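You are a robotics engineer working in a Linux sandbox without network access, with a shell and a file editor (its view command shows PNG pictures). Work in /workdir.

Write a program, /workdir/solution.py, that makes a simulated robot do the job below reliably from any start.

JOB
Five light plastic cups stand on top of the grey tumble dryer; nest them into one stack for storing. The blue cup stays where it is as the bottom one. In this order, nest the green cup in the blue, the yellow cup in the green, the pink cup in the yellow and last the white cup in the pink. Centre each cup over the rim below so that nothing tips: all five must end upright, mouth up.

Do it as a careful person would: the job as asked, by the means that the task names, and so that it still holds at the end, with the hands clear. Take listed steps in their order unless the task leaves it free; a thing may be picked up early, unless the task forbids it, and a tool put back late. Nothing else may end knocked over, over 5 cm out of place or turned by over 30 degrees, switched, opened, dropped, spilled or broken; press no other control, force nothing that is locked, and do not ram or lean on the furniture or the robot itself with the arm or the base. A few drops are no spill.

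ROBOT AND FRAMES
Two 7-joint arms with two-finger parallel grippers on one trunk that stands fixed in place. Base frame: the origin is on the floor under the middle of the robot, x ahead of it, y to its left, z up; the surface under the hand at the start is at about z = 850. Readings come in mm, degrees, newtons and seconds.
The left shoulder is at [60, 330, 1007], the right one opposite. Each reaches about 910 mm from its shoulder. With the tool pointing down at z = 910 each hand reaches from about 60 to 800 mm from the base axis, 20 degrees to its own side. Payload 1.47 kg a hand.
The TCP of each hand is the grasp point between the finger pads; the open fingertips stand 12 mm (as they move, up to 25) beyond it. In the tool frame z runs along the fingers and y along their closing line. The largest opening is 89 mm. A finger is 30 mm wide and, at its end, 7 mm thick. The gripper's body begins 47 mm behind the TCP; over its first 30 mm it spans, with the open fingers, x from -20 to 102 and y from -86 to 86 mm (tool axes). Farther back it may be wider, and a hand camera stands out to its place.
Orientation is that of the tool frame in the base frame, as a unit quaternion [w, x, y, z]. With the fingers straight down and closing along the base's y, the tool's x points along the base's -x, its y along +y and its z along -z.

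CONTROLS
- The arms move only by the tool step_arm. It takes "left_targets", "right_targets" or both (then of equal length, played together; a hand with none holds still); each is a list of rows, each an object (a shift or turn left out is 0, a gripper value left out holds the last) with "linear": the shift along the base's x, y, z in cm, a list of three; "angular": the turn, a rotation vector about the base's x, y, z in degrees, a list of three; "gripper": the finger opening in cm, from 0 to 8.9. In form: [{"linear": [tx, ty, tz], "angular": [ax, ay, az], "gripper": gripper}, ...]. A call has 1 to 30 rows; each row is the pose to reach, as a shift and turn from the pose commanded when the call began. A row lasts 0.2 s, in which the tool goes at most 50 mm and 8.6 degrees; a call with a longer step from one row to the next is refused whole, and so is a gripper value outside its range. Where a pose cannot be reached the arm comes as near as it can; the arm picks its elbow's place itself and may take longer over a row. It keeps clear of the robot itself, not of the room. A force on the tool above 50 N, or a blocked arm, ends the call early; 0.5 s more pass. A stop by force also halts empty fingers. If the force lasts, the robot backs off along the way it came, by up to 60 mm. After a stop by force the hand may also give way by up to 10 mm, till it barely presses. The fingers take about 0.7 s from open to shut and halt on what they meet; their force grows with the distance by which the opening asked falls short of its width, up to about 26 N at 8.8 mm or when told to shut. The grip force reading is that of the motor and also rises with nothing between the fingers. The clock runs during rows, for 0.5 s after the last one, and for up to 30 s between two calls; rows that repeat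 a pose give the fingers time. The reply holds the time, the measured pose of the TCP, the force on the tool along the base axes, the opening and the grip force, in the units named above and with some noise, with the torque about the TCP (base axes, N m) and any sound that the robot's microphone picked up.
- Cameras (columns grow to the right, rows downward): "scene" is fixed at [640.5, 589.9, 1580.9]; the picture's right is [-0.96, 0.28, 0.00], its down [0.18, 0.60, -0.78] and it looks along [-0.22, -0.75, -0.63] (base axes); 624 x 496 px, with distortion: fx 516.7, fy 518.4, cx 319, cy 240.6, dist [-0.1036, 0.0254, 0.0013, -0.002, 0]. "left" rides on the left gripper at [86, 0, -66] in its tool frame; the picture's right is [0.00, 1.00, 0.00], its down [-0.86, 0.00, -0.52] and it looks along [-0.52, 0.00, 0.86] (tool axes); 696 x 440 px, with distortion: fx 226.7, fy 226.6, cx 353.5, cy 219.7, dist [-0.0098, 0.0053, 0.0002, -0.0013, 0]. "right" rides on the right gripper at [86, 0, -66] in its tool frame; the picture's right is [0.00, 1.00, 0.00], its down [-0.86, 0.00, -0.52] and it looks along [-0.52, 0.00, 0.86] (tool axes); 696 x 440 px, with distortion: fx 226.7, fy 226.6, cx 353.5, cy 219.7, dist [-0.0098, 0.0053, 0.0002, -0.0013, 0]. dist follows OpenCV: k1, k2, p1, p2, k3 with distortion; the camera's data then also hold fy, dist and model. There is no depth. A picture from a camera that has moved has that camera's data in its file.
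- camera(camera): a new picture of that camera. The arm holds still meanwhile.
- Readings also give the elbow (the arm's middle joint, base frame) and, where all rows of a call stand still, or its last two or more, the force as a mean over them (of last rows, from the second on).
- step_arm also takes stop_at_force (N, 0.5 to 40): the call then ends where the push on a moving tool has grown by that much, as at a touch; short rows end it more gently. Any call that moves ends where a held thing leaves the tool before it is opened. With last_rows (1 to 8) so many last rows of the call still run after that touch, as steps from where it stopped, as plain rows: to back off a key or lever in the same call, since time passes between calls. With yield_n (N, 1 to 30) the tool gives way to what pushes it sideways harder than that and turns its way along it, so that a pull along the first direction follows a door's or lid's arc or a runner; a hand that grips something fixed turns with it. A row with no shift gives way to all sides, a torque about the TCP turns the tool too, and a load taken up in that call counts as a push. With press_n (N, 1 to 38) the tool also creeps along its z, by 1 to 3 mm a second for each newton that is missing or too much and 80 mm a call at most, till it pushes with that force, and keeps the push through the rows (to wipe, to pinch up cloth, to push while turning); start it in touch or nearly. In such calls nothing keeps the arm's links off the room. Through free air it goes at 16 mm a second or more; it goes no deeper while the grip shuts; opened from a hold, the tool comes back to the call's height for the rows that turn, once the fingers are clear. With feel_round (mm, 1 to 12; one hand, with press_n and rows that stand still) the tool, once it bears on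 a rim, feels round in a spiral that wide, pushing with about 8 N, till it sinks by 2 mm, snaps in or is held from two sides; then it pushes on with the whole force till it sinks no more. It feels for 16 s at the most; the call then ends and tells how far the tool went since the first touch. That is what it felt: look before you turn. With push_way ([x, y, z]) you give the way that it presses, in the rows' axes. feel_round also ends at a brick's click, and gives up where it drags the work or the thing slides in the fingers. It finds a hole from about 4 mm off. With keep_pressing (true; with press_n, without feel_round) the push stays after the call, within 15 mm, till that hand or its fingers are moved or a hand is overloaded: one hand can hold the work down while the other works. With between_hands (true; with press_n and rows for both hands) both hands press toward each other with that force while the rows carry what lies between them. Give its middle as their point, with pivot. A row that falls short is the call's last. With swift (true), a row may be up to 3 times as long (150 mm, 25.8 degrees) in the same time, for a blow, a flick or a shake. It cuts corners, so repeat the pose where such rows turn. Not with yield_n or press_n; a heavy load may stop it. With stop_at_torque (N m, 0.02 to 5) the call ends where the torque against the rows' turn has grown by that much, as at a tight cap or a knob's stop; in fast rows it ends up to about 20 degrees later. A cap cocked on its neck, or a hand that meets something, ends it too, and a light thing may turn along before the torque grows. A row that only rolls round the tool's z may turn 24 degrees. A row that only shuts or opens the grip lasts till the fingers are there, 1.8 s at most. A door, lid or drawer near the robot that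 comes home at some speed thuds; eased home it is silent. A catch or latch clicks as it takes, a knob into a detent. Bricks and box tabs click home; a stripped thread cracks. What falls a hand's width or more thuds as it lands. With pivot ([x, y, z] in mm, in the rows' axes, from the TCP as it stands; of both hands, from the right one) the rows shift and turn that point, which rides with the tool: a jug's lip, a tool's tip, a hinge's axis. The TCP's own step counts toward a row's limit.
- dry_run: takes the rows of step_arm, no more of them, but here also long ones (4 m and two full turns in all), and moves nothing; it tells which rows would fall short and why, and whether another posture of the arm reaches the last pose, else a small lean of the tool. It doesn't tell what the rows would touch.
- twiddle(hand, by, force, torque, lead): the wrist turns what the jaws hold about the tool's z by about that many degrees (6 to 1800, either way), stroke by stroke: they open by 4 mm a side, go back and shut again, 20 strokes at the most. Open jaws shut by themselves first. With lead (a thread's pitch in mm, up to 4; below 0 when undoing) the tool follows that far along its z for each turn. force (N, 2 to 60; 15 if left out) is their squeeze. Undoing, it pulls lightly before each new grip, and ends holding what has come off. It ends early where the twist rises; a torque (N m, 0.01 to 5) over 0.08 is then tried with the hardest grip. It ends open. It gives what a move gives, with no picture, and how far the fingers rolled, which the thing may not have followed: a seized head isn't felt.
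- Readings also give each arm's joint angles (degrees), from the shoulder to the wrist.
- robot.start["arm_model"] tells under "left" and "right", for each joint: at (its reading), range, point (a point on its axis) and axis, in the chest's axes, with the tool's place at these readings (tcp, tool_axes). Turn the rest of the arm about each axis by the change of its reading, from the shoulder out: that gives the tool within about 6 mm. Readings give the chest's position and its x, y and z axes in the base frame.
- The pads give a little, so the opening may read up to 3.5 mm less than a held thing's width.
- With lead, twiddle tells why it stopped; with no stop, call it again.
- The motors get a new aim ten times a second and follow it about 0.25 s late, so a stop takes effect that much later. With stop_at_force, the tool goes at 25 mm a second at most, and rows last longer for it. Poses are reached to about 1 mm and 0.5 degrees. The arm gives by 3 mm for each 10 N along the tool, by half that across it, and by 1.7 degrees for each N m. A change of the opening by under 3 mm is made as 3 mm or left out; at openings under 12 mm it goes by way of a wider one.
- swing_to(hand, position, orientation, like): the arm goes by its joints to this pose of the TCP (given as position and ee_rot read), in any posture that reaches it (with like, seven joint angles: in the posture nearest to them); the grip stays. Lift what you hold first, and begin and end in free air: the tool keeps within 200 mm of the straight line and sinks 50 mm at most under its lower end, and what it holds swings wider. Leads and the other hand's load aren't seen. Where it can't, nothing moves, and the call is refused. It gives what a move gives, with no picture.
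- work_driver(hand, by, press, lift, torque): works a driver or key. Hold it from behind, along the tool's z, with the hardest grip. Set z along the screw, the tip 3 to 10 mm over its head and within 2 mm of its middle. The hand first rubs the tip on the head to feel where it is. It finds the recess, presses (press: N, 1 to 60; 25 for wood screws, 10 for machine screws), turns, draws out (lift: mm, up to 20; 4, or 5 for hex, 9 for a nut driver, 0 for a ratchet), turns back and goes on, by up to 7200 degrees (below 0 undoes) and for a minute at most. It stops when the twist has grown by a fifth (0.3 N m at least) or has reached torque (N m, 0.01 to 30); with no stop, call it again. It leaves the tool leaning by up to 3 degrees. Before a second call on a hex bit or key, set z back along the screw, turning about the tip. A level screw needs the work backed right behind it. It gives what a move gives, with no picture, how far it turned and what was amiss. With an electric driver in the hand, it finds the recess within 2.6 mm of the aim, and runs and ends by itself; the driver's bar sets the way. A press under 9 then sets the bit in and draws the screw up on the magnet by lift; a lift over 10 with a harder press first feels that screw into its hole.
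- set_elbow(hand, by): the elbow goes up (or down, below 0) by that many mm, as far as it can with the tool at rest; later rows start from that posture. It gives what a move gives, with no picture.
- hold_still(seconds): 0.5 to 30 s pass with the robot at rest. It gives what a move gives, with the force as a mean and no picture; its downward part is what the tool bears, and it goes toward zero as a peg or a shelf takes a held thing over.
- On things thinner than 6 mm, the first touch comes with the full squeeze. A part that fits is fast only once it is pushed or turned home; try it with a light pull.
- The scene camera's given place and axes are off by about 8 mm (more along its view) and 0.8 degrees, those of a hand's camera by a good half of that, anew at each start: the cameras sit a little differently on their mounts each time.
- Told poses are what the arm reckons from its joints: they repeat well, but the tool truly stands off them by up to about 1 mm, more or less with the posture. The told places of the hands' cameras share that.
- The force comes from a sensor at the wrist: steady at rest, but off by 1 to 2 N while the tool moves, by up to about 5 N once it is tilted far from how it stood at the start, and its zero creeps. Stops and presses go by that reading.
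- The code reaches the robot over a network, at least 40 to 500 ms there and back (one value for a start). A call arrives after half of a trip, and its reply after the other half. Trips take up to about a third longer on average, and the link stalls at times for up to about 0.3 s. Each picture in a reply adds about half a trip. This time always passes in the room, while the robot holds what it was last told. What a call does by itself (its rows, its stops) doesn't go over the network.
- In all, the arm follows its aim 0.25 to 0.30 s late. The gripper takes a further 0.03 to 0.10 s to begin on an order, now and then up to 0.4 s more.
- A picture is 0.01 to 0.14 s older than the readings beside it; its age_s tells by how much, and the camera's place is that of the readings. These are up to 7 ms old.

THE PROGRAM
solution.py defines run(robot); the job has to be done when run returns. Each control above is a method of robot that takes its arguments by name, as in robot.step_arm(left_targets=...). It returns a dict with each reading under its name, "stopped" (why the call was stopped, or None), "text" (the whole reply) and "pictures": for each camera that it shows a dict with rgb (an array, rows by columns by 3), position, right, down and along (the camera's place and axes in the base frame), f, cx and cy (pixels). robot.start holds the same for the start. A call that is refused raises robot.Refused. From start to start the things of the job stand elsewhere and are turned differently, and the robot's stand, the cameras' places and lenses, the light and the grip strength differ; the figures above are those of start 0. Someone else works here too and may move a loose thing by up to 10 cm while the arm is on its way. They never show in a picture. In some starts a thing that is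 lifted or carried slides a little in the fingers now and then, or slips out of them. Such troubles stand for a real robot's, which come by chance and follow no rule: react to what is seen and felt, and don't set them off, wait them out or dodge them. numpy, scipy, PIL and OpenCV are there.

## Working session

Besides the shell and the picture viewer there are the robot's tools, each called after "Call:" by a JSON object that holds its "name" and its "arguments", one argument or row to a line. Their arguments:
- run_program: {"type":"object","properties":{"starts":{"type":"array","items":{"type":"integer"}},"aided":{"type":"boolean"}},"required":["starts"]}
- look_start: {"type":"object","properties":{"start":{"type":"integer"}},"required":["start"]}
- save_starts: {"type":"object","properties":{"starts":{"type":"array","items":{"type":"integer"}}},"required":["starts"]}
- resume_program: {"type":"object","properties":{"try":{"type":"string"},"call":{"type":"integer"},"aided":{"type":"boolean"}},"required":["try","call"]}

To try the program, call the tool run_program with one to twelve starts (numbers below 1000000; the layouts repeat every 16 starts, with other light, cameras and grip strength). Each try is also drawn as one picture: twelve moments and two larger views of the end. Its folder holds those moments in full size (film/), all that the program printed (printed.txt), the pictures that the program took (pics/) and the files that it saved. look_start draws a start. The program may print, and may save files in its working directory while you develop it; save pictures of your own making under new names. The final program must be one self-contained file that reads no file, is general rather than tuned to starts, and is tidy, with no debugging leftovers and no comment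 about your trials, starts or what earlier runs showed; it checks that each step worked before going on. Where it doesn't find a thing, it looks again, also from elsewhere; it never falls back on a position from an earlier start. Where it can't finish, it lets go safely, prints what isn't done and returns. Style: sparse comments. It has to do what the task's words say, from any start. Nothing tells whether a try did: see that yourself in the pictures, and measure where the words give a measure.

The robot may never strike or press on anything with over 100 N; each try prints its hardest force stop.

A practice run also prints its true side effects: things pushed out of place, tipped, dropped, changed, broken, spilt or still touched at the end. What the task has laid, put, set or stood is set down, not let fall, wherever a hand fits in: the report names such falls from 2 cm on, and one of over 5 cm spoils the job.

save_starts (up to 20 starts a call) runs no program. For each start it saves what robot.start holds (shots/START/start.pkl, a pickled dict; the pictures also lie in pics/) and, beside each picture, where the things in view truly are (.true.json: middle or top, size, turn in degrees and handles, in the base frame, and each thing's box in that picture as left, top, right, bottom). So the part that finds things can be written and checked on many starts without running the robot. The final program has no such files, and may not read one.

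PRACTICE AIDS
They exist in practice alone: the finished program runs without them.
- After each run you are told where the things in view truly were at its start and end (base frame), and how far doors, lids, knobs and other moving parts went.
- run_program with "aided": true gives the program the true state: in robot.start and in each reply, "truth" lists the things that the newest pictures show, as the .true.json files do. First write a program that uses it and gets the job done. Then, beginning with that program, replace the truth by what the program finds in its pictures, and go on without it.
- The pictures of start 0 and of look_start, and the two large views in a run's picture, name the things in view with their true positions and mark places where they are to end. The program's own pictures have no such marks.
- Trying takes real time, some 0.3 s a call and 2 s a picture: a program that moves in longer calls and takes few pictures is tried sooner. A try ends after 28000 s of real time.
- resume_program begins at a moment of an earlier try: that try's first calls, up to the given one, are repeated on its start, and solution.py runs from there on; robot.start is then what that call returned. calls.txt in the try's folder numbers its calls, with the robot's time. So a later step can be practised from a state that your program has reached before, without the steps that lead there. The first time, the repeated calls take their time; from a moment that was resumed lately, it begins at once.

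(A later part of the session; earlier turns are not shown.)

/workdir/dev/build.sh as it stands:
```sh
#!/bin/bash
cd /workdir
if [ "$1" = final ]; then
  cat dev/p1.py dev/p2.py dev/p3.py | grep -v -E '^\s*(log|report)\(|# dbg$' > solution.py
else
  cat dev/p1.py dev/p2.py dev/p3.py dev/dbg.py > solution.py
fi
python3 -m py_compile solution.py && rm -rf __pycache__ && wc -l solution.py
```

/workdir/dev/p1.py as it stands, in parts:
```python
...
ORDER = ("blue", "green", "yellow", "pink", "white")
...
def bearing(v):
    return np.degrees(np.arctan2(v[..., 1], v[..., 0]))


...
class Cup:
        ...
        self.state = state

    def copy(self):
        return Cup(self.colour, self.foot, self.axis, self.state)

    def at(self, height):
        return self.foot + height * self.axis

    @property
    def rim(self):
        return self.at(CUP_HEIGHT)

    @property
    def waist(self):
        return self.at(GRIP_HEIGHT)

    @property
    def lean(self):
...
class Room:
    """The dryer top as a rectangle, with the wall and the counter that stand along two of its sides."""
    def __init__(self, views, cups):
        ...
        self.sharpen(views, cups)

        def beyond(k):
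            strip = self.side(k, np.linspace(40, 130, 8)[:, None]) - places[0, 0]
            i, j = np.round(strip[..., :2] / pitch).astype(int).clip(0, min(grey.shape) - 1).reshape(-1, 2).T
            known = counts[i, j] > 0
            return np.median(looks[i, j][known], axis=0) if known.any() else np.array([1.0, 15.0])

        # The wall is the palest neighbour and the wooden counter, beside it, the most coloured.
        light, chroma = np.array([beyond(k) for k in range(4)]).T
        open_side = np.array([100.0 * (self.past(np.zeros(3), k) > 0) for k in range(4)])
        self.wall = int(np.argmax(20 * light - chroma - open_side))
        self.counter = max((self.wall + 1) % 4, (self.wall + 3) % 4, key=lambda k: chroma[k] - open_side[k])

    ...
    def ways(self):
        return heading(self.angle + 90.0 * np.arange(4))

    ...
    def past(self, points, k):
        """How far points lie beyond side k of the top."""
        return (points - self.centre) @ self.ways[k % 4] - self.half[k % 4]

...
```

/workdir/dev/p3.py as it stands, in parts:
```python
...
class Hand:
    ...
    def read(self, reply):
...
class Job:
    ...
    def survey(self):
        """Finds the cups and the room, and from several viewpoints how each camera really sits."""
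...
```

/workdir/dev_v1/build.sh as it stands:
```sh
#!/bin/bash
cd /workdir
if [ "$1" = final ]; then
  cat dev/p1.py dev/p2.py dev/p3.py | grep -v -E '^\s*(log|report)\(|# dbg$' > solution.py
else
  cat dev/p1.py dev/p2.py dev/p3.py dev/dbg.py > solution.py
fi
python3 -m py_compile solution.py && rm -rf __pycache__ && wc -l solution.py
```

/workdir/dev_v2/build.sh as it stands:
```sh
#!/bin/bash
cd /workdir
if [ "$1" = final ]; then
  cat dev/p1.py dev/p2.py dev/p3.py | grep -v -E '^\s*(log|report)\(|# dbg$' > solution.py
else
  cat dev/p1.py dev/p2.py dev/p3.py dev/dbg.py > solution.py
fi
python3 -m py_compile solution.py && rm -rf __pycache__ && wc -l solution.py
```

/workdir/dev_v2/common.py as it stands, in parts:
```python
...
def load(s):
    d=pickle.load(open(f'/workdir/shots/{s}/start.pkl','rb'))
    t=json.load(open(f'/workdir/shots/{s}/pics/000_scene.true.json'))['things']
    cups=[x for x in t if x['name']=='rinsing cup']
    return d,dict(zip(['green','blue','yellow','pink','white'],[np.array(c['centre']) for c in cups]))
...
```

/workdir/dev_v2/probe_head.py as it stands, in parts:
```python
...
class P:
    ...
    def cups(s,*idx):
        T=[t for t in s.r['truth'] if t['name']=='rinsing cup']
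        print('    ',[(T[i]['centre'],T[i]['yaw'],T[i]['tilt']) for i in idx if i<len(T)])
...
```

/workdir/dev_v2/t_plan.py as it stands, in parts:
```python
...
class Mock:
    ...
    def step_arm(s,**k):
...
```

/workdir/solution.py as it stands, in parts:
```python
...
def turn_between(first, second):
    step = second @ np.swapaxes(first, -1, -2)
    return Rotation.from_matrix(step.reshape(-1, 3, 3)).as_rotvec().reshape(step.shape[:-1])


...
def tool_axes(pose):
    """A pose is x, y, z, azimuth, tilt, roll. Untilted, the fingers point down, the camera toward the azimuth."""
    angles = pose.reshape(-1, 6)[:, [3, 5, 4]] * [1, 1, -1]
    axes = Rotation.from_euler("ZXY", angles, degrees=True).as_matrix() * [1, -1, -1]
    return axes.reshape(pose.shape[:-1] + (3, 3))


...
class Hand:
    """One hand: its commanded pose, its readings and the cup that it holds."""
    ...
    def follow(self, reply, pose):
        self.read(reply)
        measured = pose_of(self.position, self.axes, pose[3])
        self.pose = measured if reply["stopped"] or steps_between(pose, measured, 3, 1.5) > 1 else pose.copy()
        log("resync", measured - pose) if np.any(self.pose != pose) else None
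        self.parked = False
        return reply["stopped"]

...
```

Call:
{"name": "save_starts", "arguments": {
  "starts": [1008,1009,1010,1011,1012,1013,1014,1015,1016,1017,1018,1019,1020,1021,1022,1023,1024,1025,1026,1027]
}}

```text
shots/1008: start.pkl, pics/000_scene.true.json, pics/000_right.true.json, pics/000_left.true.json
shots/1009: start.pkl, pics/000_scene.true.json, pics/000_right.true.json, pics/000_left.true.json
shots/1010: start.pkl, pics/000_scene.true.json, pics/000_right.true.json, pics/000_left.true.json
shots/1011: start.pkl, pics/000_scene.true.json, pics/000_right.true.json, pics/000_left.true.json
shots/1012: start.pkl, pics/000_scene.true.json, pics/000_right.true.json, pics/000_left.true.json
shots/1013: start.pkl, pics/000_scene.true.json, pics/000_right.true.json, pics/000_left.true.json
shots/1014: start.pkl, pics/000_scene.true.json, pics/000_right.true.json, pics/000_left.true.json
shots/1015: start.pkl, pics/000_scene.true.json, pics/000_right.true.json, pics/000_left.true.json
shots/1016: start.pkl, pics/000_scene.true.json, pics/000_right.true.json, pics/000_left.true.json
shots/1017: start.pkl, pics/000_scene.true.json, pics/000_right.true.json, pics/000_left.true.json
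shots/1018: start.pkl, pics/000_scene.true.json, pics/000_right.true.json, pics/000_left.true.json
shots/1019: start.pkl, pics/000_scene.true.json, pics/000_right.true.json, pics/000_left.true.json
shots/1020: start.pkl, pics/000_scene.true.json, pics/000_right.true.json, pics/000_left.true.json
shots/1021: start.pkl, pics/000_scene.true.json, pics/000_right.true.json, pics/000_left.true.json
shots/1022: start.pkl, pics/000_scene.true.json, pics/000_right.true.json, pics/000_left.true.json
shots/1023: start.pkl, pics/000_scene.true.json, pics/000_right.true.json, pics/000_left.true.json
shots/1024: start.pkl, pics/000_scene.true.json, pics/000_right.true.json, pics/000_left.true.json
shots/1025: start.pkl, pics/000_scene.true.json, pics/000_right.true.json, pics/000_left.true.json
shots/1026: start.pkl, pics/000_scene.true.json, pics/000_right.true.json, pics/000_left.true.json
shots/1027: start.pkl, pics/000_scene.true.json, pics/000_right.true.json, pics/000_left.true.json
```

Call:
{"name": "save_starts", "arguments": {
  "starts": [1028,1029,1030,1031,1032,1033,1034,1035,1036,1037,1038,1039,1040,1041,1042,1043,1044,1045,1046,1047]
}}

```text
shots/1028: start.pkl, pics/000_scene.true.json, pics/000_right.true.json, pics/000_left.true.json
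shots/1029: start.pkl, pics/000_scene.true.json, pics/000_right.true.json, pics/000_left.true.json
shots/1030: start.pkl, pics/000_scene.true.json, pics/000_right.true.json, pics/000_left.true.json
shots/1031: start.pkl, pics/000_scene.true.json, pics/000_right.true.json, pics/000_left.true.json
shots/1032: start.pkl, pics/000_scene.true.json, pics/000_right.true.json, pics/000_left.true.json
shots/1033: start.pkl, pics/000_scene.true.json, pics/000_right.true.json, pics/000_left.true.json
shots/1034: start.pkl, pics/000_scene.true.json, pics/000_right.true.json, pics/000_left.true.json
shots/1035: start.pkl, pics/000_scene.true.json, pics/000_right.true.json, pics/000_left.true.json
shots/1036: start.pkl, pics/000_scene.true.json, pics/000_right.true.json, pics/000_left.true.json
shots/1037: start.pkl, pics/000_scene.true.json, pics/000_right.true.json, pics/000_left.true.json
shots/1038: start.pkl, pics/000_scene.true.json, pics/000_right.true.json, pics/000_left.true.json
shots/1039: start.pkl, pics/000_scene.true.json, pics/000_right.true.json, pics/000_left.true.json
shots/1040: start.pkl, pics/000_scene.true.json, pics/000_right.true.json, pics/000_left.true.json
shots/1041: start.pkl, pics/000_scene.true.json, pics/000_right.true.json, pics/000_left.true.json
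shots/1042: start.pkl, pics/000_scene.true.json, pics/000_right.true.json, pics/000_left.true.json
shots/1043: start.pkl, pics/000_scene.true.json, pics/000_right.true.json, pics/000_left.true.json
shots/1044: start.pkl, pics/000_scene.true.json, pics/000_right.true.json, pics/000_left.true.json
shots/1045: start.pkl, pics/000_scene.true.json, pics/000_right.true.json, pics/000_left.true.json
shots/1046: start.pkl, pics/000_scene.true.json, pics/000_right.true.json, pics/000_left.true.json
shots/1047: start.pkl, pics/000_scene.true.json, pics/000_right.true.json, pics/000_left.true.json
```

Call:
{"name": "save_starts", "arguments": {
  "starts": [1048,1049,1050,1051,1052,1053,1054,1055,1056,1057,1058,1059,1060,1061,1062,1063,1064,1065,1066,1067]
}}

```text
shots/1048: start.pkl, pics/000_scene.true.json, pics/000_right.true.json, pics/000_left.true.json
shots/1049: start.pkl, pics/000_scene.true.json, pics/000_right.true.json, pics/000_left.true.json
shots/1050: start.pkl, pics/000_scene.true.json, pics/000_right.true.json, pics/000_left.true.json
shots/1051: start.pkl, pics/000_scene.true.json, pics/000_right.true.json, pics/000_left.true.json
shots/1052: start.pkl, pics/000_scene.true.json, pics/000_right.true.json, pics/000_left.true.json
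shots/1053: start.pkl, pics/000_scene.true.json, pics/000_right.true.json, pics/000_left.true.json
shots/1054: start.pkl, pics/000_scene.true.json, pics/000_right.true.json, pics/000_left.true.json
shots/1055: start.pkl, pics/000_scene.true.json, pics/000_right.true.json, pics/000_left.true.json
shots/1056: start.pkl, pics/000_scene.true.json, pics/000_right.true.json, pics/000_left.true.json
shots/1057: start.pkl, pics/000_scene.true.json, pics/000_right.true.json, pics/000_left.true.json
shots/1058: start.pkl, pics/000_scene.true.json, pics/000_right.true.json, pics/000_left.true.json
shots/1059: start.pkl, pics/000_scene.true.json, pics/000_right.true.json, pics/000_left.true.json
shots/1060: start.pkl, pics/000_scene.true.json, pics/000_right.true.json, pics/000_left.true.json
shots/1061: start.pkl, pics/000_scene.true.json, pics/000_right.true.json, pics/000_left.true.json
shots/1062: start.pkl, pics/000_scene.true.json, pics/000_right.true.json, pics/000_left.true.json
shots/1063: start.pkl, pics/000_scene.true.json, pics/000_right.true.json, pics/000_left.true.json
shots/1064: start.pkl, pics/000_scene.true.json, pics/000_right.true.json, pics/000_left.true.json
shots/1065: start.pkl, pics/000_scene.true.json, pics/000_right.true.json, pics/000_left.true.json
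shots/1066: start.pkl, pics/000_scene.true.json, pics/000_right.true.json, pics/000_left.true.json
shots/1067: start.pkl, pics/000_scene.true.json, pics/000_right.true.json, pics/000_left.true.json
```

```bash
cd /workdir && ls dev shots | tr '\n' ' '; cat dev/common.py
```

```text
dev: build.sh common.py dbg.py inj_move.py mkrooms.py ov.py p1.py p2.py p3.py probe_head.py rooms.pkl sum.sh t_held.py t_lip.py t_plan.py t_prof.py t_replay.py t_start.py t_white.py  shots: 0 1 10 1008 1009 1010 1011 1012 1013 1014 1015 1016 1017 1018 1019 1020 1021 1022 1023 1024 1025 1026 1027 1028 1029 1030 1031 1032 1033 1034 1035 1036 1037 1038 1039 1040 1041 1042 1043 1044 1045 1046 1047 1048 1049 1050 1051 1052 1053 1054 1055 1056 1057 1058 1059 1060 1061 1062 1063 1064 1065 1066 1067 11 12 13 14 15 2 3 4 5 6 7 8 9 import pickle, json, numpy as np, cv2
def load(s):
    d=pickle.load(open(f'/workdir/shots/{s}/start.pkl','rb'))
    t=json.load(open(f'/workdir/shots/{s}/pics/000_scene.true.json'))['things']
    cups=[x for x in t if x['name']=='rinsing cup']
    return d,dict(zip(['green','blue','yellow','pink','white'],[np.array(c['centre']) for c in cups]))
def proj(c,P):
    R=np.array([c['right'],c['down'],c['along']]);q=(P-c['position'])@R.T
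    z=np.maximum(q[...,2],1e-3);x=q[...,0]/z;y=q[...,1]/z
    k1,k2,p1,p2,k3=c['dist'];r2=np.minimum(x*x+y*y,9)
    g=1+k1*r2+k2*r2*r2+k3*r2**3
    return np.stack([c['cx']+c['f']*(x*g+2*p1*x*y+p2*(r2+2*x*x)),c['cy']+c['fy']*(y*g+p1*(r2+2*y*y)+2*p2*x*y)],-1)
def ortho(c,z=850,res=3):
    xs=np.arange(1300,100,-res);ys=np.arange(700,-700,-res)
    X,Y=np.meshgrid(xs,ys,indexing='ij')
    uv=proj(c,np.stack([X,Y,np.full(X.shape,z)],-1)).astype(np.float32)
    return cv2.remap(c['rgb'],uv[...,0],uv[...,1],cv2.INTER_LINEAR)
```

```bash
cd /workdir && cat > dev/t_first.py <<'E'
import sys,time; sys.path.insert(0,'/workdir/dev')
from common import *
exec(open('/workdir/dev/p1.py').read()+open('/workdir/dev/p2.py').read()+open('/workdir/dev/p3.py').read())
np.set_printoptions(precision=1,suppress=True,linewidth=200)
L=[]
def log(*a): L.append(a)
rooms=pickle.load(open('/workdir/dev/rooms.pkl','rb'))
class Stop(Exception): pass
class R:
    def __init__(s,r): s.start=r
    def __getattr__(s,n): raise Stop(n)
def park(self): raise Stop('park')
Job.park=park
for s in map(int,sys.argv[1:]):
    r=pickle.load(open(f'/workdir/shots/{s}/start.pkl','rb')); t=load(s%16)[1]
    job=Job(R(r)); L.clear()
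    try: job.survey()
    except Stop as e: why=str(e)
    ref=Room.__new__(Room); ref.__dict__=rooms[s%16]
    out=[]
    for c in ORDER:
        out.append(f"{c[0]}:{np.linalg.norm((job.cups[c].foot-t[c])[:2]):.0f}" if c in job.cups else c+':MISSING')
    if job.room:
        rm=job.room
        w=(bearing(rm.ways[rm.wall])-bearing(ref.ways[ref.wall])+180)%360-180
        k=(bearing(rm.ways[rm.counter])-bearing(ref.ways[ref.counter])+180)%360-180
        P=np.array([ref.centre+ref.half[ref.wall]*ref.ways[ref.wall],ref.centre+ref.half[ref.counter]*ref.ways[ref.counter]])
        out.append(f"wall {w:.1f} {rm.past(P[0],rm.wall):.0f} counter {k:.1f} {rm.past(P[1],rm.counter):.0f}")
    print(s,s%16,why,*out,[ (a[1],a[2]) for a in L if a[0]=='find'],flush=True)
E
export OMP_NUM_THREADS=1; (python3 dev/t_first.py $(seq 1008 1037) > /tmp/a.txt 2>&1 & python3 dev/t_first.py $(seq 1038 1067) > /tmp/b.txt 2>&1; wait); cat /tmp/a.txt /tmp/b.txt
```

```text
1008 0 park b:3 g:4 y:2 p:5 w:3 wall 0.3 -6 counter 0.3 -5 [('white', np.float64(0.89))]
1009 1 park b:2 g:3 y:3 p:3 w:4 wall 0.0 -11 counter 0.0 -3 [('white', np.float64(0.92))]
1010 2 park b:8 g:7 y:7 p:9 w:8 wall -0.6 -13 counter -0.6 10 [('white', np.float64(0.87))]
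1011 3 park b:3 g:2 y:4 p:4 w:4 wall 0.1 -8 counter 0.1 -5 [('white', np.float64(0.88))]
1012 4 park b:4 g:3 y:4 p:4 w:4 wall 179.8 -565 counter -0.2 6 [('white', np.float64(0.87))]
1013 5 park b:4 g:1 y:4 p:6 w:4 wall -0.2 -7 counter -0.2 9 [('white', np.float64(0.91))]
1014 6 park b:5 g:5 y:5 p:6 w:6 wall 0.6 -13 counter 0.6 -2 [('white', np.float64(0.77))]
1015 7 park b:3 g:3 y:4 p:3 w:4 wall 0.3 7 counter 0.3 -6 [('white', np.float64(0.82))]
1016 8 park b:2 g:2 y:2 p:4 w:2 wall 0.2 1 counter 0.2 -1 [('white', np.float64(0.88))]
1017 9 park b:3 g:4 y:3 p:3 w:3 wall 0.0 -4 counter 0.0 -2 [('white', np.float64(0.9))]
1018 10 park b:6 g:7 y:5 p:7 w:6 wall 0.2 -3 counter 0.2 -8 [('white', np.float64(0.82))]
1019 11 park b:2 g:3 y:3 p:3 w:0 wall 0.1 -2 counter 0.1 -1 [('white', np.float64(0.85))]
1020 12 park b:2 g:2 y:1 p:3 w:2 wall -0.2 -9 counter -0.2 -1 [('white', np.float64(0.89))]
1021 13 park b:5 g:5 y:4 p:6 w:4 wall -0.7 -26 counter -0.7 2 [('white', np.float64(0.86))]
1022 14 park b:6 g:7 y:5 p:7 w:6 wall 0.0 -5 counter 0.0 -13 [('white', np.float64(0.84))]
1023 15 park b:6 g:6 y:6 p:6 w:6 wall 0.2 -22 counter 0.2 -4 [('white', np.float64(0.89))]
1024 0 park b:6 g:7 y:5 p:7 w:5 wall 0.2 -4 counter 0.2 -8 [('white', np.float64(0.92))]
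1025 1 park b:3 g:2 y:4 p:3 w:3 wall 0.5 -12 counter 0.5 -3 [('white', np.float64(0.84))]
1026 2 park b:3 g:2 y:4 p:3 w:1 wall -0.5 -6 counter -0.5 6 [('white', np.float64(0.87))]
1027 3 park b:1 g:3 y:1 p:3 w:2 wall -0.6 -10 counter -0.6 -4 [('white', np.float64(0.89))]
1028 4 park b:2 g:2 y:3 p:1 w:2 wall -0.0 -2 counter -0.0 1 [('white', np.float64(0.87))]
1029 5 park b:4 g:6 y:3 p:8 w:4 wall -0.0 -7 counter -0.0 -1 [('white', np.float64(0.89))]
1030 6 park b:5 g:6 y:6 p:5 w:6 wall 0.2 -7 counter 0.2 0 [('white', np.float64(0.83))]
1031 7 park b:2 g:4 y:4 p:2 w:5 wall 0.3 -10 counter 0.3 -2 [('white', np.float64(0.73))]
1032 8 park b:8 g:7 y:6 p:10 w:8 wall 0.3 -5 counter 0.3 -10 [('white', np.float64(0.91))]
1033 9 park b:4 g:4 y:3 p:4 w:3 wall 0.1 -3 counter 0.1 -3 [('white', np.float64(0.9))]
1034 10 park b:1 g:1 y:1 p:3 w:3 wall 0.1 -5 counter 0.1 0 [('white', np.float64(0.8))]
1035 11 park b:7 g:7 y:6 p:9 w:6 wall 0.0 -9 counter 0.0 -4 [('white', np.float64(0.85))]
1036 12 park b:5 g:5 y:4 p:7 w:4 wall -0.0 -13 counter -0.0 -9 [('white', np.float64(0.88))]
1037 13 park b:4 g:5 y:4 p:6 w:5 wall -0.3 -7 counter -0.3 2 [('white', np.float64(0.9))]
1038 14 park b:3 g:4 y:2 p:3 w:2 wall -0.0 -5 counter -0.0 -9 [('white', np.float64(0.82))]
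1039 15 park b:5 g:5 y:4 p:5 w:4 wall -0.1 -12 counter -0.1 -4 [('white', np.float64(0.86))]
1040 0 park b:6 g:6 y:5 p:9 w:4 wall 0.1 -9 counter 0.1 -6 [('white', np.float64(0.91))]
1041 1 park b:5 g:5 y:4 p:6 w:6 wall 0.4 -37 counter 0.4 -4 [('white', np.float64(0.84))]
1042 2 park b:5 g:6 y:4 p:6 w:6 wall -0.4 -4 counter -0.4 -0 [('white', np.float64(0.87))]
1043 3 park b:3 g:2 y:2 p:4 w:2 wall -0.0 -4 counter -0.0 -1 [('white', np.float64(0.88))]
1044 4 park b:4 g:4 y:4 p:3 w:3 wall -0.4 -1 counter -0.4 -0 [('white', np.float64(0.9))]
1045 5 park b:5 g:7 y:3 p:11 w:6 wall -0.1 -7 counter -0.1 -4 [('white', np.float64(0.85))]
1046 6 park b:3 g:4 y:2 p:4 w:2 wall 0.3 -9 counter 0.3 2 [('white', np.float64(0.83))]
1047 7 park b:5 g:3 y:4 p:6 w:5 wall 0.6 -5 counter 0.6 -9 [('white', np.float64(0.78))]
1048 8 park b:6 g:7 y:5 p:9 w:5 wall -0.1 -6 counter -0.1 -9 [('white', np.float64(0.89))]
1049 9 park b:3 g:3 y:2 p:4 w:3 wall -0.0 -8 counter -0.0 -2 [('white', np.float64(0.9))]
1050 10 park b:6 g:7 y:6 p:8 w:6 wall -0.2 -6 counter -0.2 -6 [('white', np.float64(0.84))]
1051 11 park b:7 g:8 y:7 p:8 w:6 wall 0.3 -2 counter 0.3 -5 [('white', np.float64(0.86))]
1052 12 park b:2 g:2 y:2 p:1 w:3 wall 0.3 -2 counter 0.3 -3 [('white', np.float64(0.9))]
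1053 13 park b:2 g:2 y:2 p:2 w:2 wall -0.0 2 counter -0.0 3 [('white', np.float64(0.88))]
1054 14 park b:3 g:3 y:4 p:3 w:4 wall -0.0 -9 counter -0.0 -3 [('white', np.float64(0.75))]
1055 15 park b:2 g:4 y:1 p:2 w:1 wall -0.3 -9 counter -0.3 -6 [('white', np.float64(0.85))]
1056 0 park b:4 g:4 y:3 p:5 w:4 wall 0.2 -7 counter 0.2 3 [('white', np.float64(0.9))]
1057 1 park b:1 g:2 y:1 p:2 w:1 wall 0.2 -20 counter 0.2 -2 [('white', np.float64(0.91))]
1058 2 park b:3 g:4 y:2 p:3 w:4 wall -0.6 -7 counter -0.6 0 [('white', np.float64(0.89))]
1059 3 park b:6 g:5 y:5 p:8 w:5 wall 0.3 -13 counter 0.3 -7 [('white', np.float64(0.85))]
1060 4 park b:7 g:6 y:6 p:8 w:7 wall -0.1 -10 counter -0.1 -6 [('white', np.float64(0.85))]
1061 5 park b:4 g:5 y:2 p:12 w:4 wall 0.0 -9 counter 0.0 -2 [('white', np.float64(0.73))]
1062 6 park b:5 g:5 y:3 p:6 w:5 wall 0.4 -19 counter 0.4 -2 [('white', np.float64(0.85))]
1063 7 park b:0 g:1 y:2 p:1 w:2 wall 0.4 -4 counter 0.4 -3 [('white', np.float64(0.81))]
1064 8 park b:6 g:7 y:6 p:5 w:6 wall -0.1 -0 counter -0.1 -5 [('white', np.float64(0.91))]
1065 9 park b:7 g:8 y:6 p:9 w:6 wall -0.0 -5 counter -0.0 -8 [('white', np.float64(0.87))]
1066 10 park b:7 g:8 y:7 p:9 w:7 wall -0.4 -6 counter -0.4 -6 [('white', np.float64(0.8))]
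1067 11 park b:7 g:7 y:7 p:8 w:5 wall 0.1 -2 counter 0.1 -5 [('white', np.float64(0.89))]
```

```bash
cd /workdir && python3 - <<'E'
import cv2,numpy as np
ims=[]
for s in (1012,1041):
    row=[cv2.resize(cv2.imread(f'shots/{s}/pics/000_{c}.png'),(624,440) if c!='scene' else (554,440)) for c in ('scene','left','right')]
    ims.append(np.hstack(row))
cv2.imwrite('/tmp/v.png',np.vstack(ims))
E
cat > /tmp/t_side.py <<'E'
import sys; sys.argv=sys.argv[:1]+sys.argv[1:]
src=open('/workdir/dev/t_first.py').read()
src=src.replace("open('/workdir/dev/p1.py').read()","open('/workdir/dev/p1.py').read().replace('        open_side = ','        self.dbg=(light,chroma)\\n        open_side = ')")
src=src.replace("print(s,s%16,why,*out,","kk=int(np.argmax(rm.ways@ref.ways[ref.wall])); o=(kk+np.arange(4))%4; np.set_printoptions(precision=2); print(s,s%16,'light',rm.dbg[0][o],'chroma',rm.dbg[1][o].round(1),'open',[int(rm.past(np.zeros(3),k)>0) for k in o],'counter',(int(np.argmax(rm.ways@ref.ways[ref.counter]))-kk)%4,flush=True) #")
exec(src)
E
export OMP_NUM_THREADS=1; (python3 /tmp/t_side.py $(seq 1008 1037) > /tmp/a.txt 2>&1 & python3 /tmp/t_side.py $(seq 1038 1067) > /tmp/b.txt 2>&1; wait); cat /tmp/a.txt /tmp/b.txt | sort -k2,2n
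```

```text
1008 0 light [1.43 1.   0.95 0.62] chroma [ 2.6 26.6  8.2  6.8] open [0, 0, 0, 1] counter 1
1024 0 light [1.48 0.99 1.1  0.57] chroma [ 3.4 32.2  8.6  6.3] open [0, 0, 0, 1] counter 1
1040 0 light [1.44 0.99 1.1  0.61] chroma [ 3.  35.2  8.   7.7] open [0, 0, 0, 1] counter 1
1056 0 light [1.51 0.99 1.23 0.57] chroma [ 3.2 32.6 12.9  6.2] open [0, 0, 0, 1] counter 1
1009 1 light [1.51 1.12 0.94 0.91] chroma [ 2.8 35.   5.1 13. ] open [0, 0, 1, 0] counter 1
1025 1 light [1.52 0.91 0.94 0.74] chroma [ 2.  29.8  5.4 12.2] open [0, 0, 1, 0] counter 1
1041 1 light [1.41 0.92 0.87 0.67] chroma [ 1.4 28.9  6.8 13. ] open [0, 0, 1, 0] counter 1
1057 1 light [1.44 1.12 0.92 0.98] chroma [11.7 29.3  4.5 13.2] open [0, 0, 1, 0] counter 1
1010 2 light [1.59 1.14 0.77 0.78] chroma [ 3.  27.7  5.6 11.1] open [0, 0, 1, 1] counter 1
1026 2 light [1.62 1.04 0.81 1.02] chroma [ 3.6 32.7  5.7 12.3] open [0, 0, 1, 1] counter 1
1042 2 light [1.45 1.01 0.98 0.87] chroma [ 3.3 32.6  8.6 13.9] open [0, 0, 1, 1] counter 1
1058 2 light [1.61 1.   0.8  0.95] chroma [ 4.2 29.7  5.7 12.3] open [0, 0, 1, 1] counter 1
1011 3 light [1.48 1.04 0.63 0.61] chroma [ 2.7 31.7  5.  10.1] open [0, 0, 1, 1] counter 1
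1027 3 light [1.5  1.07 0.74 0.74] chroma [ 2.9 32.7  7.1 12.1] open [0, 0, 1, 1] counter 1
1043 3 light [1.45 0.92 0.82 0.72] chroma [ 3.2 34.3  7.  11.8] open [0, 0, 1, 1] counter 1
1059 3 light [1.53 1.08 0.75 0.57] chroma [ 3.5 25.1  7.8  9.6] open [0, 0, 1, 1] counter 1
1012 4 light [1.36 1.03 1.29 0.61] chroma [15.3 30.6 12.9  7.5] open [0, 0, 0, 1] counter 1
1028 4 light [1.49 0.96 1.34 0.87] chroma [ 2.7 33.9 12.3 11.9] open [0, 0, 0, 1] counter 1
1044 4 light [1.56 0.99 1.25 0.57] chroma [ 2.8 30.  12.1  6.9] open [0, 0, 0, 1] counter 1
1060 4 light [1.49 0.97 1.37 0.83] chroma [ 3.  32.4 10.8 10.7] open [0, 0, 0, 1] counter 1
1013 5 light [1.5  1.09 0.81 0.64] chroma [ 4.4 24.9  5.4  7.4] open [0, 0, 0, 1] counter 1
1029 5 light [1.57 0.99 1.16 0.6 ] chroma [ 3.  30.3  7.9  6.7] open [0, 0, 0, 1] counter 1
1045 5 light [1.48 0.99 0.95 0.68] chroma [ 2.5 32.6  5.   7.9] open [0, 0, 0, 1] counter 1
1061 5 light [1.59 1.02 0.84 0.63] chroma [ 2.9 31.4  6.8  8. ] open [0, 0, 0, 1] counter 1
1014 6 light [1.62 1.08 1.07 0.88] chroma [ 2.4 33.1  6.  12.6] open [0, 0, 1, 0] counter 1
1030 6 light [1.58 1.08 1.05 0.79] chroma [ 2.2 33.6  5.9 12.7] open [0, 0, 1, 0] counter 1
1046 6 light [1.65 1.08 0.83 0.8 ] chroma [ 3.2 32.1  5.4 13.8] open [0, 0, 1, 0] counter 1
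1062 6 light [1.71 1.07 1.06 0.93] chroma [ 3.1 33.   6.3 10.3] open [0, 0, 1, 0] counter 1
1015 7 light [1.26 0.96 0.82 0.72] chroma [18.4 30.7  6.3 11.5] open [0, 0, 1, 1] counter 1
1031 7 light [1.5  0.91 0.97 0.89] chroma [ 2.5 27.8  5.7 12.1] open [0, 0, 1, 1] counter 1
1047 7 light [1.5  0.94 0.84 0.73] chroma [ 2.9 31.1  7.1 11.1] open [0, 0, 1, 1] counter 1
1063 7 light [1.46 0.96 0.87 0.78] chroma [ 2.5 31.6  6.6 12.8] open [0, 0, 1, 1] counter 1
1016 8 light [1.38 0.98 0.91 0.68] chroma [17.6 32.9  8.1 10.7] open [0, 0, 1, 1] counter 1
1032 8 light [1.54 1.02 1.05 0.81] chroma [ 2.2 33.1  7.9 12.3] open [0, 0, 1, 1] counter 1
1048 8 light [1.61 1.05 0.98 0.7 ] chroma [ 1.5 31.2  7.9 11.6] open [0, 0, 1, 1] counter 1
1064 8 light [1.58 1.05 1.09 0.72] chroma [ 2.7 31.3  9.8 10.2] open [0, 0, 1, 1] counter 1
1017 9 light [1.5  0.97 1.08 0.59] chroma [ 3.4 28.7  9.   7.6] open [0, 0, 0, 1] counter 1
1033 9 light [1.44 0.97 1.2  0.57] chroma [ 2.4 33.6 12.4  8.2] open [0, 0, 0, 1] counter 1
1049 9 light [1.42 0.94 1.1  0.62] chroma [ 3.2 32.  10.5  8.7] open [0, 0, 0, 1] counter 1
1065 9 light [1.4  1.   1.11 0.54] chroma [ 3.2 33.6 12.1  7.7] open [0, 0, 0, 1] counter 1
1018 10 light [1.44 0.94 1.01 0.62] chroma [ 2.6 34.2  8.6 11. ] open [0, 0, 0, 1] counter 1
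1034 10 light [1.42 0.96 1.07 0.66] chroma [ 3.2 33.5  8.8 10.8] open [0, 0, 0, 1] counter 1
1050 10 light [1.44 1.04 0.8  0.64] chroma [ 3.5 30.6  5.5 11.1] open [0, 0, 0, 1] counter 1
1066 10 light [1.49 1.01 1.02 0.47] chroma [ 2.8 30.3  8.3  6.4] open [0, 0, 0, 1] counter 1
1019 11 light [1.47 0.96 1.3  0.6 ] chroma [ 2.9 32.2 11.6  7.8] open [0, 0, 0, 1] counter 1
1035 11 light [1.41 0.94 1.27 0.61] chroma [ 3.5 34.  12.   8.6] open [0, 0, 0, 1] counter 1
1051 11 light [1.53 0.97 1.2  0.54] chroma [ 4.3 31.8 12.9  6.7] open [0, 0, 0, 1] counter 1
1067 11 light [1.52 0.95 1.32 0.59] chroma [ 3.5 31.1 11.7  6.3] open [0, 0, 0, 1] counter 1
1020 12 light [1.54 0.98 1.03 0.68] chroma [ 3.3 29.9  9.9 10. ] open [0, 0, 1, 1] counter 1
1036 12 light [1.54 0.95 0.88 0.68] chroma [ 2.7 31.4  8.5 11.6] open [0, 0, 1, 1] counter 1
1052 12 light [1.56 0.96 0.94 0.72] chroma [ 3.  28.2  7.2 11.3] open [0, 0, 1, 1] counter 1
1021 13 light [1.79 1.13 1.06 0.82] chroma [ 2.  30.2  6.7  8.5] open [0, 0, 1, 0] counter 1
1037 13 light [1.62 1.16 0.91 0.67] chroma [ 4.2 32.   6.   9.8] open [0, 0, 1, 0] counter 1
1053 13 light [1.71 1.18 0.94 0.86] chroma [ 3.2 31.6  5.2 13.2] open [0, 0, 1, 0] counter 1
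1022 14 light [1.38 0.93 0.9  0.69] chroma [ 2.5 32.4  8.3 13.3] open [0, 0, 1, 1] counter 1
1038 14 light [1.35 0.93 0.86 0.71] chroma [ 2.5 31.9  8.4 12.3] open [0, 0, 1, 1] counter 1
1054 14 light [1.41 0.94 0.96 0.68] chroma [ 3.4 30.4  8.  12.1] open [0, 0, 1, 1] counter 1
1023 15 light [1.54 1.03 1.   0.61] chroma [ 3.8 31.8  9.5  8.6] open [0, 0, 1, 1] counter 1
1039 15 light [1.58 0.95 1.   0.7 ] chroma [ 3.1 29.5  8.5 11.5] open [0, 0, 1, 1] counter 1
1055 15 light [1.46 0.98 0.86 0.68] chroma [ 3.3 33.3  9.9 12.8] open [0, 0, 1, 1] counter 1
```

View /tmp/v.png

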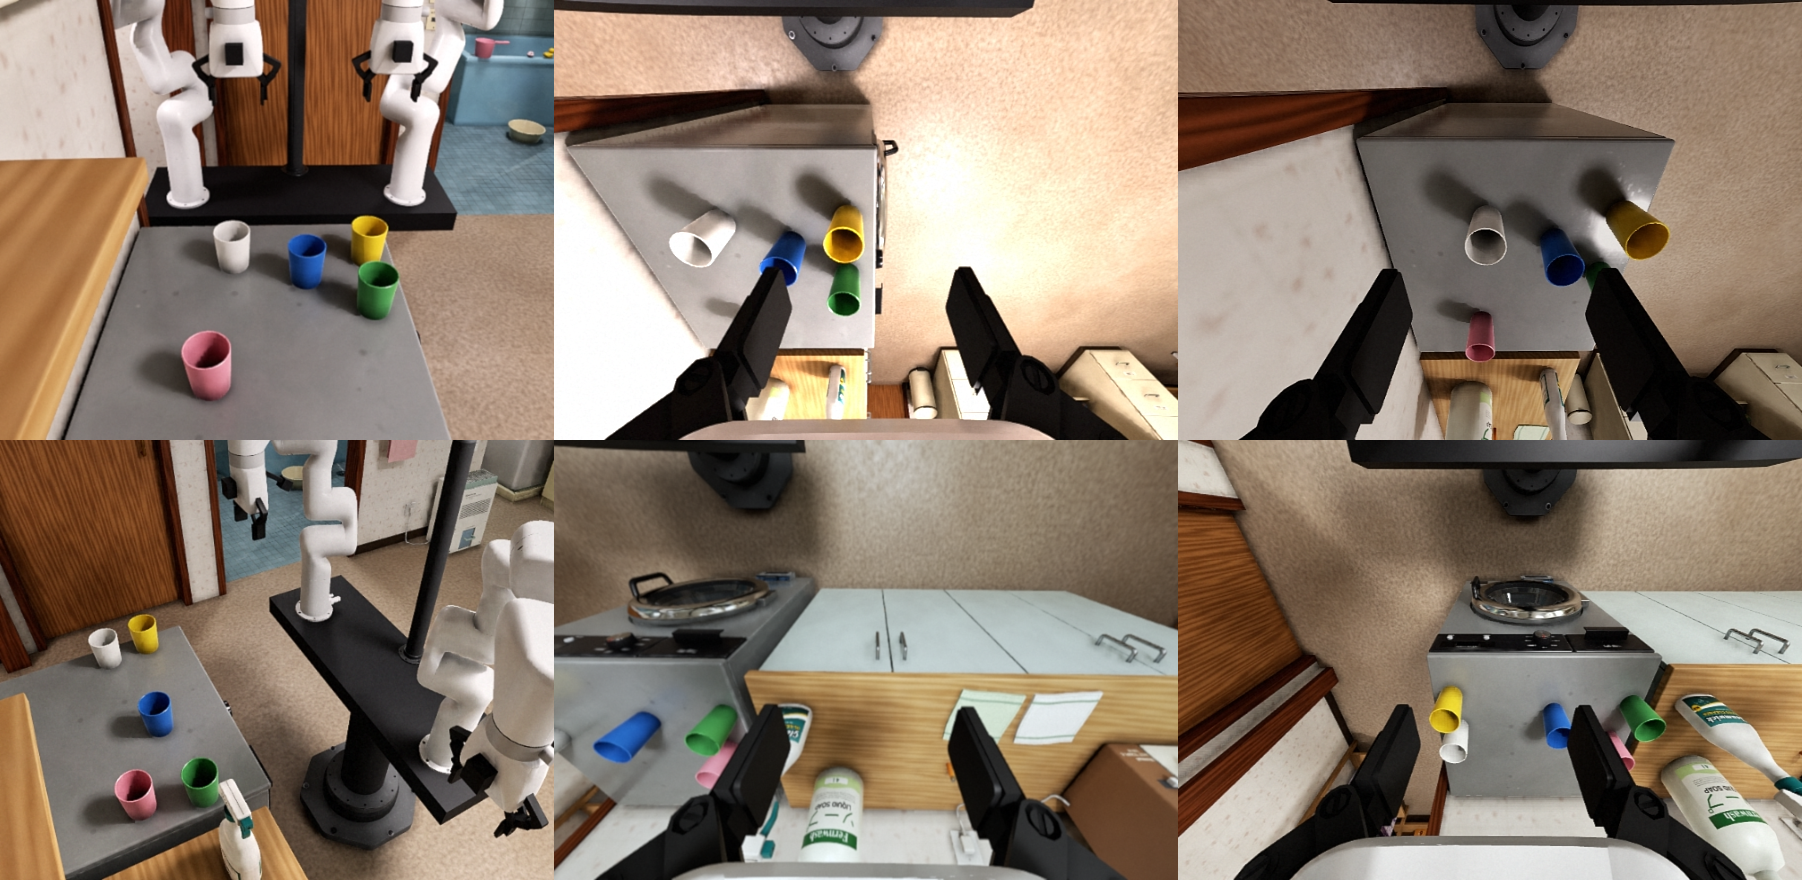

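```bash
cd /workdir && python3 - <<'E'
p='/workdir/dev/p1.py'
s=open(p).read()
old=s[s.index("        # The wall is the palest neighbour"):s.index("    @property\n    def ways")]
new='''        # The wall is pale, the wooden counter on the next side is coloured, and the robot stands behind neither.
        light, chroma = np.array([beyond(k) for k in range(4)]).T
        behind = np.array([100.0 * (self.past(np.zeros(3), k) > 0) for k in range(4)])
        self.wall = int(np.argmax(20 * light - 0.5 * chroma - behind + np.roll(chroma - behind, -1)))
        self.counter = (self.wall + 1) % 4

'''
s=s.replace(old,new)
open(p,'w').write(s)
E
cat > /tmp/t_room2.py <<'E'
import sys,glob,pickle,numpy as np
sys.path.insert(0,'/workdir/dev')
exec(open('/workdir/dev/p1.py').read())
rooms=pickle.load(open('/workdir/dev/rooms.pkl','rb'))
for f in sorted(glob.glob('/workdir/runs/01[0234]_start*/obs02.pkl'),key=lambda f:int(f.split('start')[1].split('/')[0])%16):
    s=int(f.split('start')[1].split('/')[0]); d=pickle.load(open(f,'rb'))
    rm=Room.__new__(Room); rm.__dict__=d['room']
    o=[(rm.wall+k)%4 for k in range(4)]
    print(s%16,s,'wall dir %.1f'%bearing(rm.ways[rm.wall]),'offsets',np.array([-rm.past(np.array([600,0,850.]),k) for k in o]).round(),'size',round(rm.half[o[0]]+rm.half[o[2]]),round(rm.half[o[1]]+rm.half[o[3]]))
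E
python3 /tmp/t_room2.py
export OMP_NUM_THREADS=1; (python3 dev/t_first.py $(seq 1008 1037) > /tmp/a.txt 2>&1 & python3 dev/t_first.py $(seq 1038 1067) > /tmp/b.txt 2>&1; wait); cat /tmp/a.txt /tmp/b.txt | awk '{print $10}' | sort -n | sed -n '1p;$p'
```

```text
0 0 wall dir -90.0 offsets [438. 306. 135. 289.] size 573 595
0 48 wall dir -90.1 offsets [437. 307. 136. 288.] size 573 595
1 1 wall dir -0.1 offsets [489. 259.  82. 335.] size 571 594
1 49 wall dir -0.4 offsets [491. 259.  81. 336.] size 572 594
2 50 wall dir -45.0 offsets [361. 334. 207. 260.] size 568 594
3 51 wall dir -45.2 offsets [362. 333. 208. 260.] size 570 593
4 52 wall dir -90.1 offsets [387. 356. 178. 238.] size 565 594
4 4 wall dir -90.2 offsets [387. 360. 182. 235.] size 569 595
5 37 wall dir -90.2 offsets [437. 308. 130. 287.] size 567 595
5 53 wall dir -90.2 offsets [437. 305. 134. 288.] size 571 594
5 21 wall dir -90.0 offsets [438. 307. 132. 289.] size 570 596
5 5 wall dir -90.1 offsets [438. 308. 132. 287.] size 570 596
6 6 wall dir -0.2 offsets [485. 256.  87. 337.] size 573 593
6 22 wall dir -0.1 offsets [487. 259.  84. 334.] size 571 594
6 54 wall dir -0.1 offsets [488. 258.  85. 336.] size 573 594
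6 38 wall dir -0.2 offsets [491. 257.  84. 336.] size 575 593
7 55 wall dir -45.0 offsets [365. 335. 206. 259.] size 571 594
7 7 wall dir -45.1 offsets [362. 333. 208. 260.] size 569 593
8 8 wall dir -45.2 offsets [312. 379. 255. 212.] size 567 591
9 9 wall dir -90.3 offsets [439. 357. 131. 238.] size 570 595
9 9 wall dir -90.3 offsets [438. 357. 131. 238.] size 570 595
10 10 wall dir -90.0 offsets [438. 406. 135. 188.] size 572 594
11 11 wall dir -90.3 offsets [437. 308. 130. 287.] size 567 595
12 12 wall dir -45.0 offsets [362. 332. 208. 260.] size 570 592
13 13 wall dir -0.2 offsets [487. 160.  84. 434.] size 571 594
13 13 wall dir -0.2 offsets [488. 160.  83. 434.] size 571 594
14 14 wall dir -45.0 offsets [462. 332. 107. 260.] size 568 592
15 15 wall dir -44.9 offsets [414. 383. 156. 210.] size 570 593
-0.7
0.6
```

```bash
cd /workdir && cat > dev/inj_drop.py <<'E'


INJ = {"done": set(), "rng": None, "armed": None}
_play, _carry = Hand.play, Job.carry


def carry(self, hand, aim, numbers):
    if INJ["rng"] is None:
        INJ["rng"] = np.random.default_rng(int(abs(self.robot.start["left_position"][0]) * 1000) + SEED)
    if aim == "nest" and self.height not in INJ["done"]:
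        INJ["done"].add(self.height)
        INJ["armed"] = int(INJ["rng"].integers(2))
    return _carry(self, hand, aim, numbers)


def play(self, poses, opening=None, **options):
    if INJ["armed"] is None or not self.cup or opening is not None or options:
        return _play(self, poses, opening, **options)
    if INJ["armed"] > 0:
        INJ["armed"] -= 1
        return _play(self, poses, opening, **options)
    INJ["armed"] = None
    k = int(INJ["rng"].integers(len(poses)))
    poses = poses[:k + 3]
    turns = np.degrees(turn_between(tool_axes(self.pose), tool_axes(poses)))
    rows = [{"linear": ((pose - self.pose)[:3] / 10).tolist(), "angular": angular.tolist()} for pose, angular in zip(poses, turns)]
    rows = [dict(row, gripper=8.9 if i >= k else self.opening / 10) for i, row in enumerate(rows)]
    self.follow(self.robot.step_arm(**{self.name + "_targets": rows}), poses[-1])
    log("INJECT drop", self.cup.colour, self.cup.foot)
    return "injected drop"


Hand.play, Job.carry = play, carry
E
dev/build.sh && (echo "SEED = 0"; cat dev/inj_drop.py) >> solution.py && python3 -m py_compile solution.py && rm -rf __pycache__
```

```text
1347 solution.py
```

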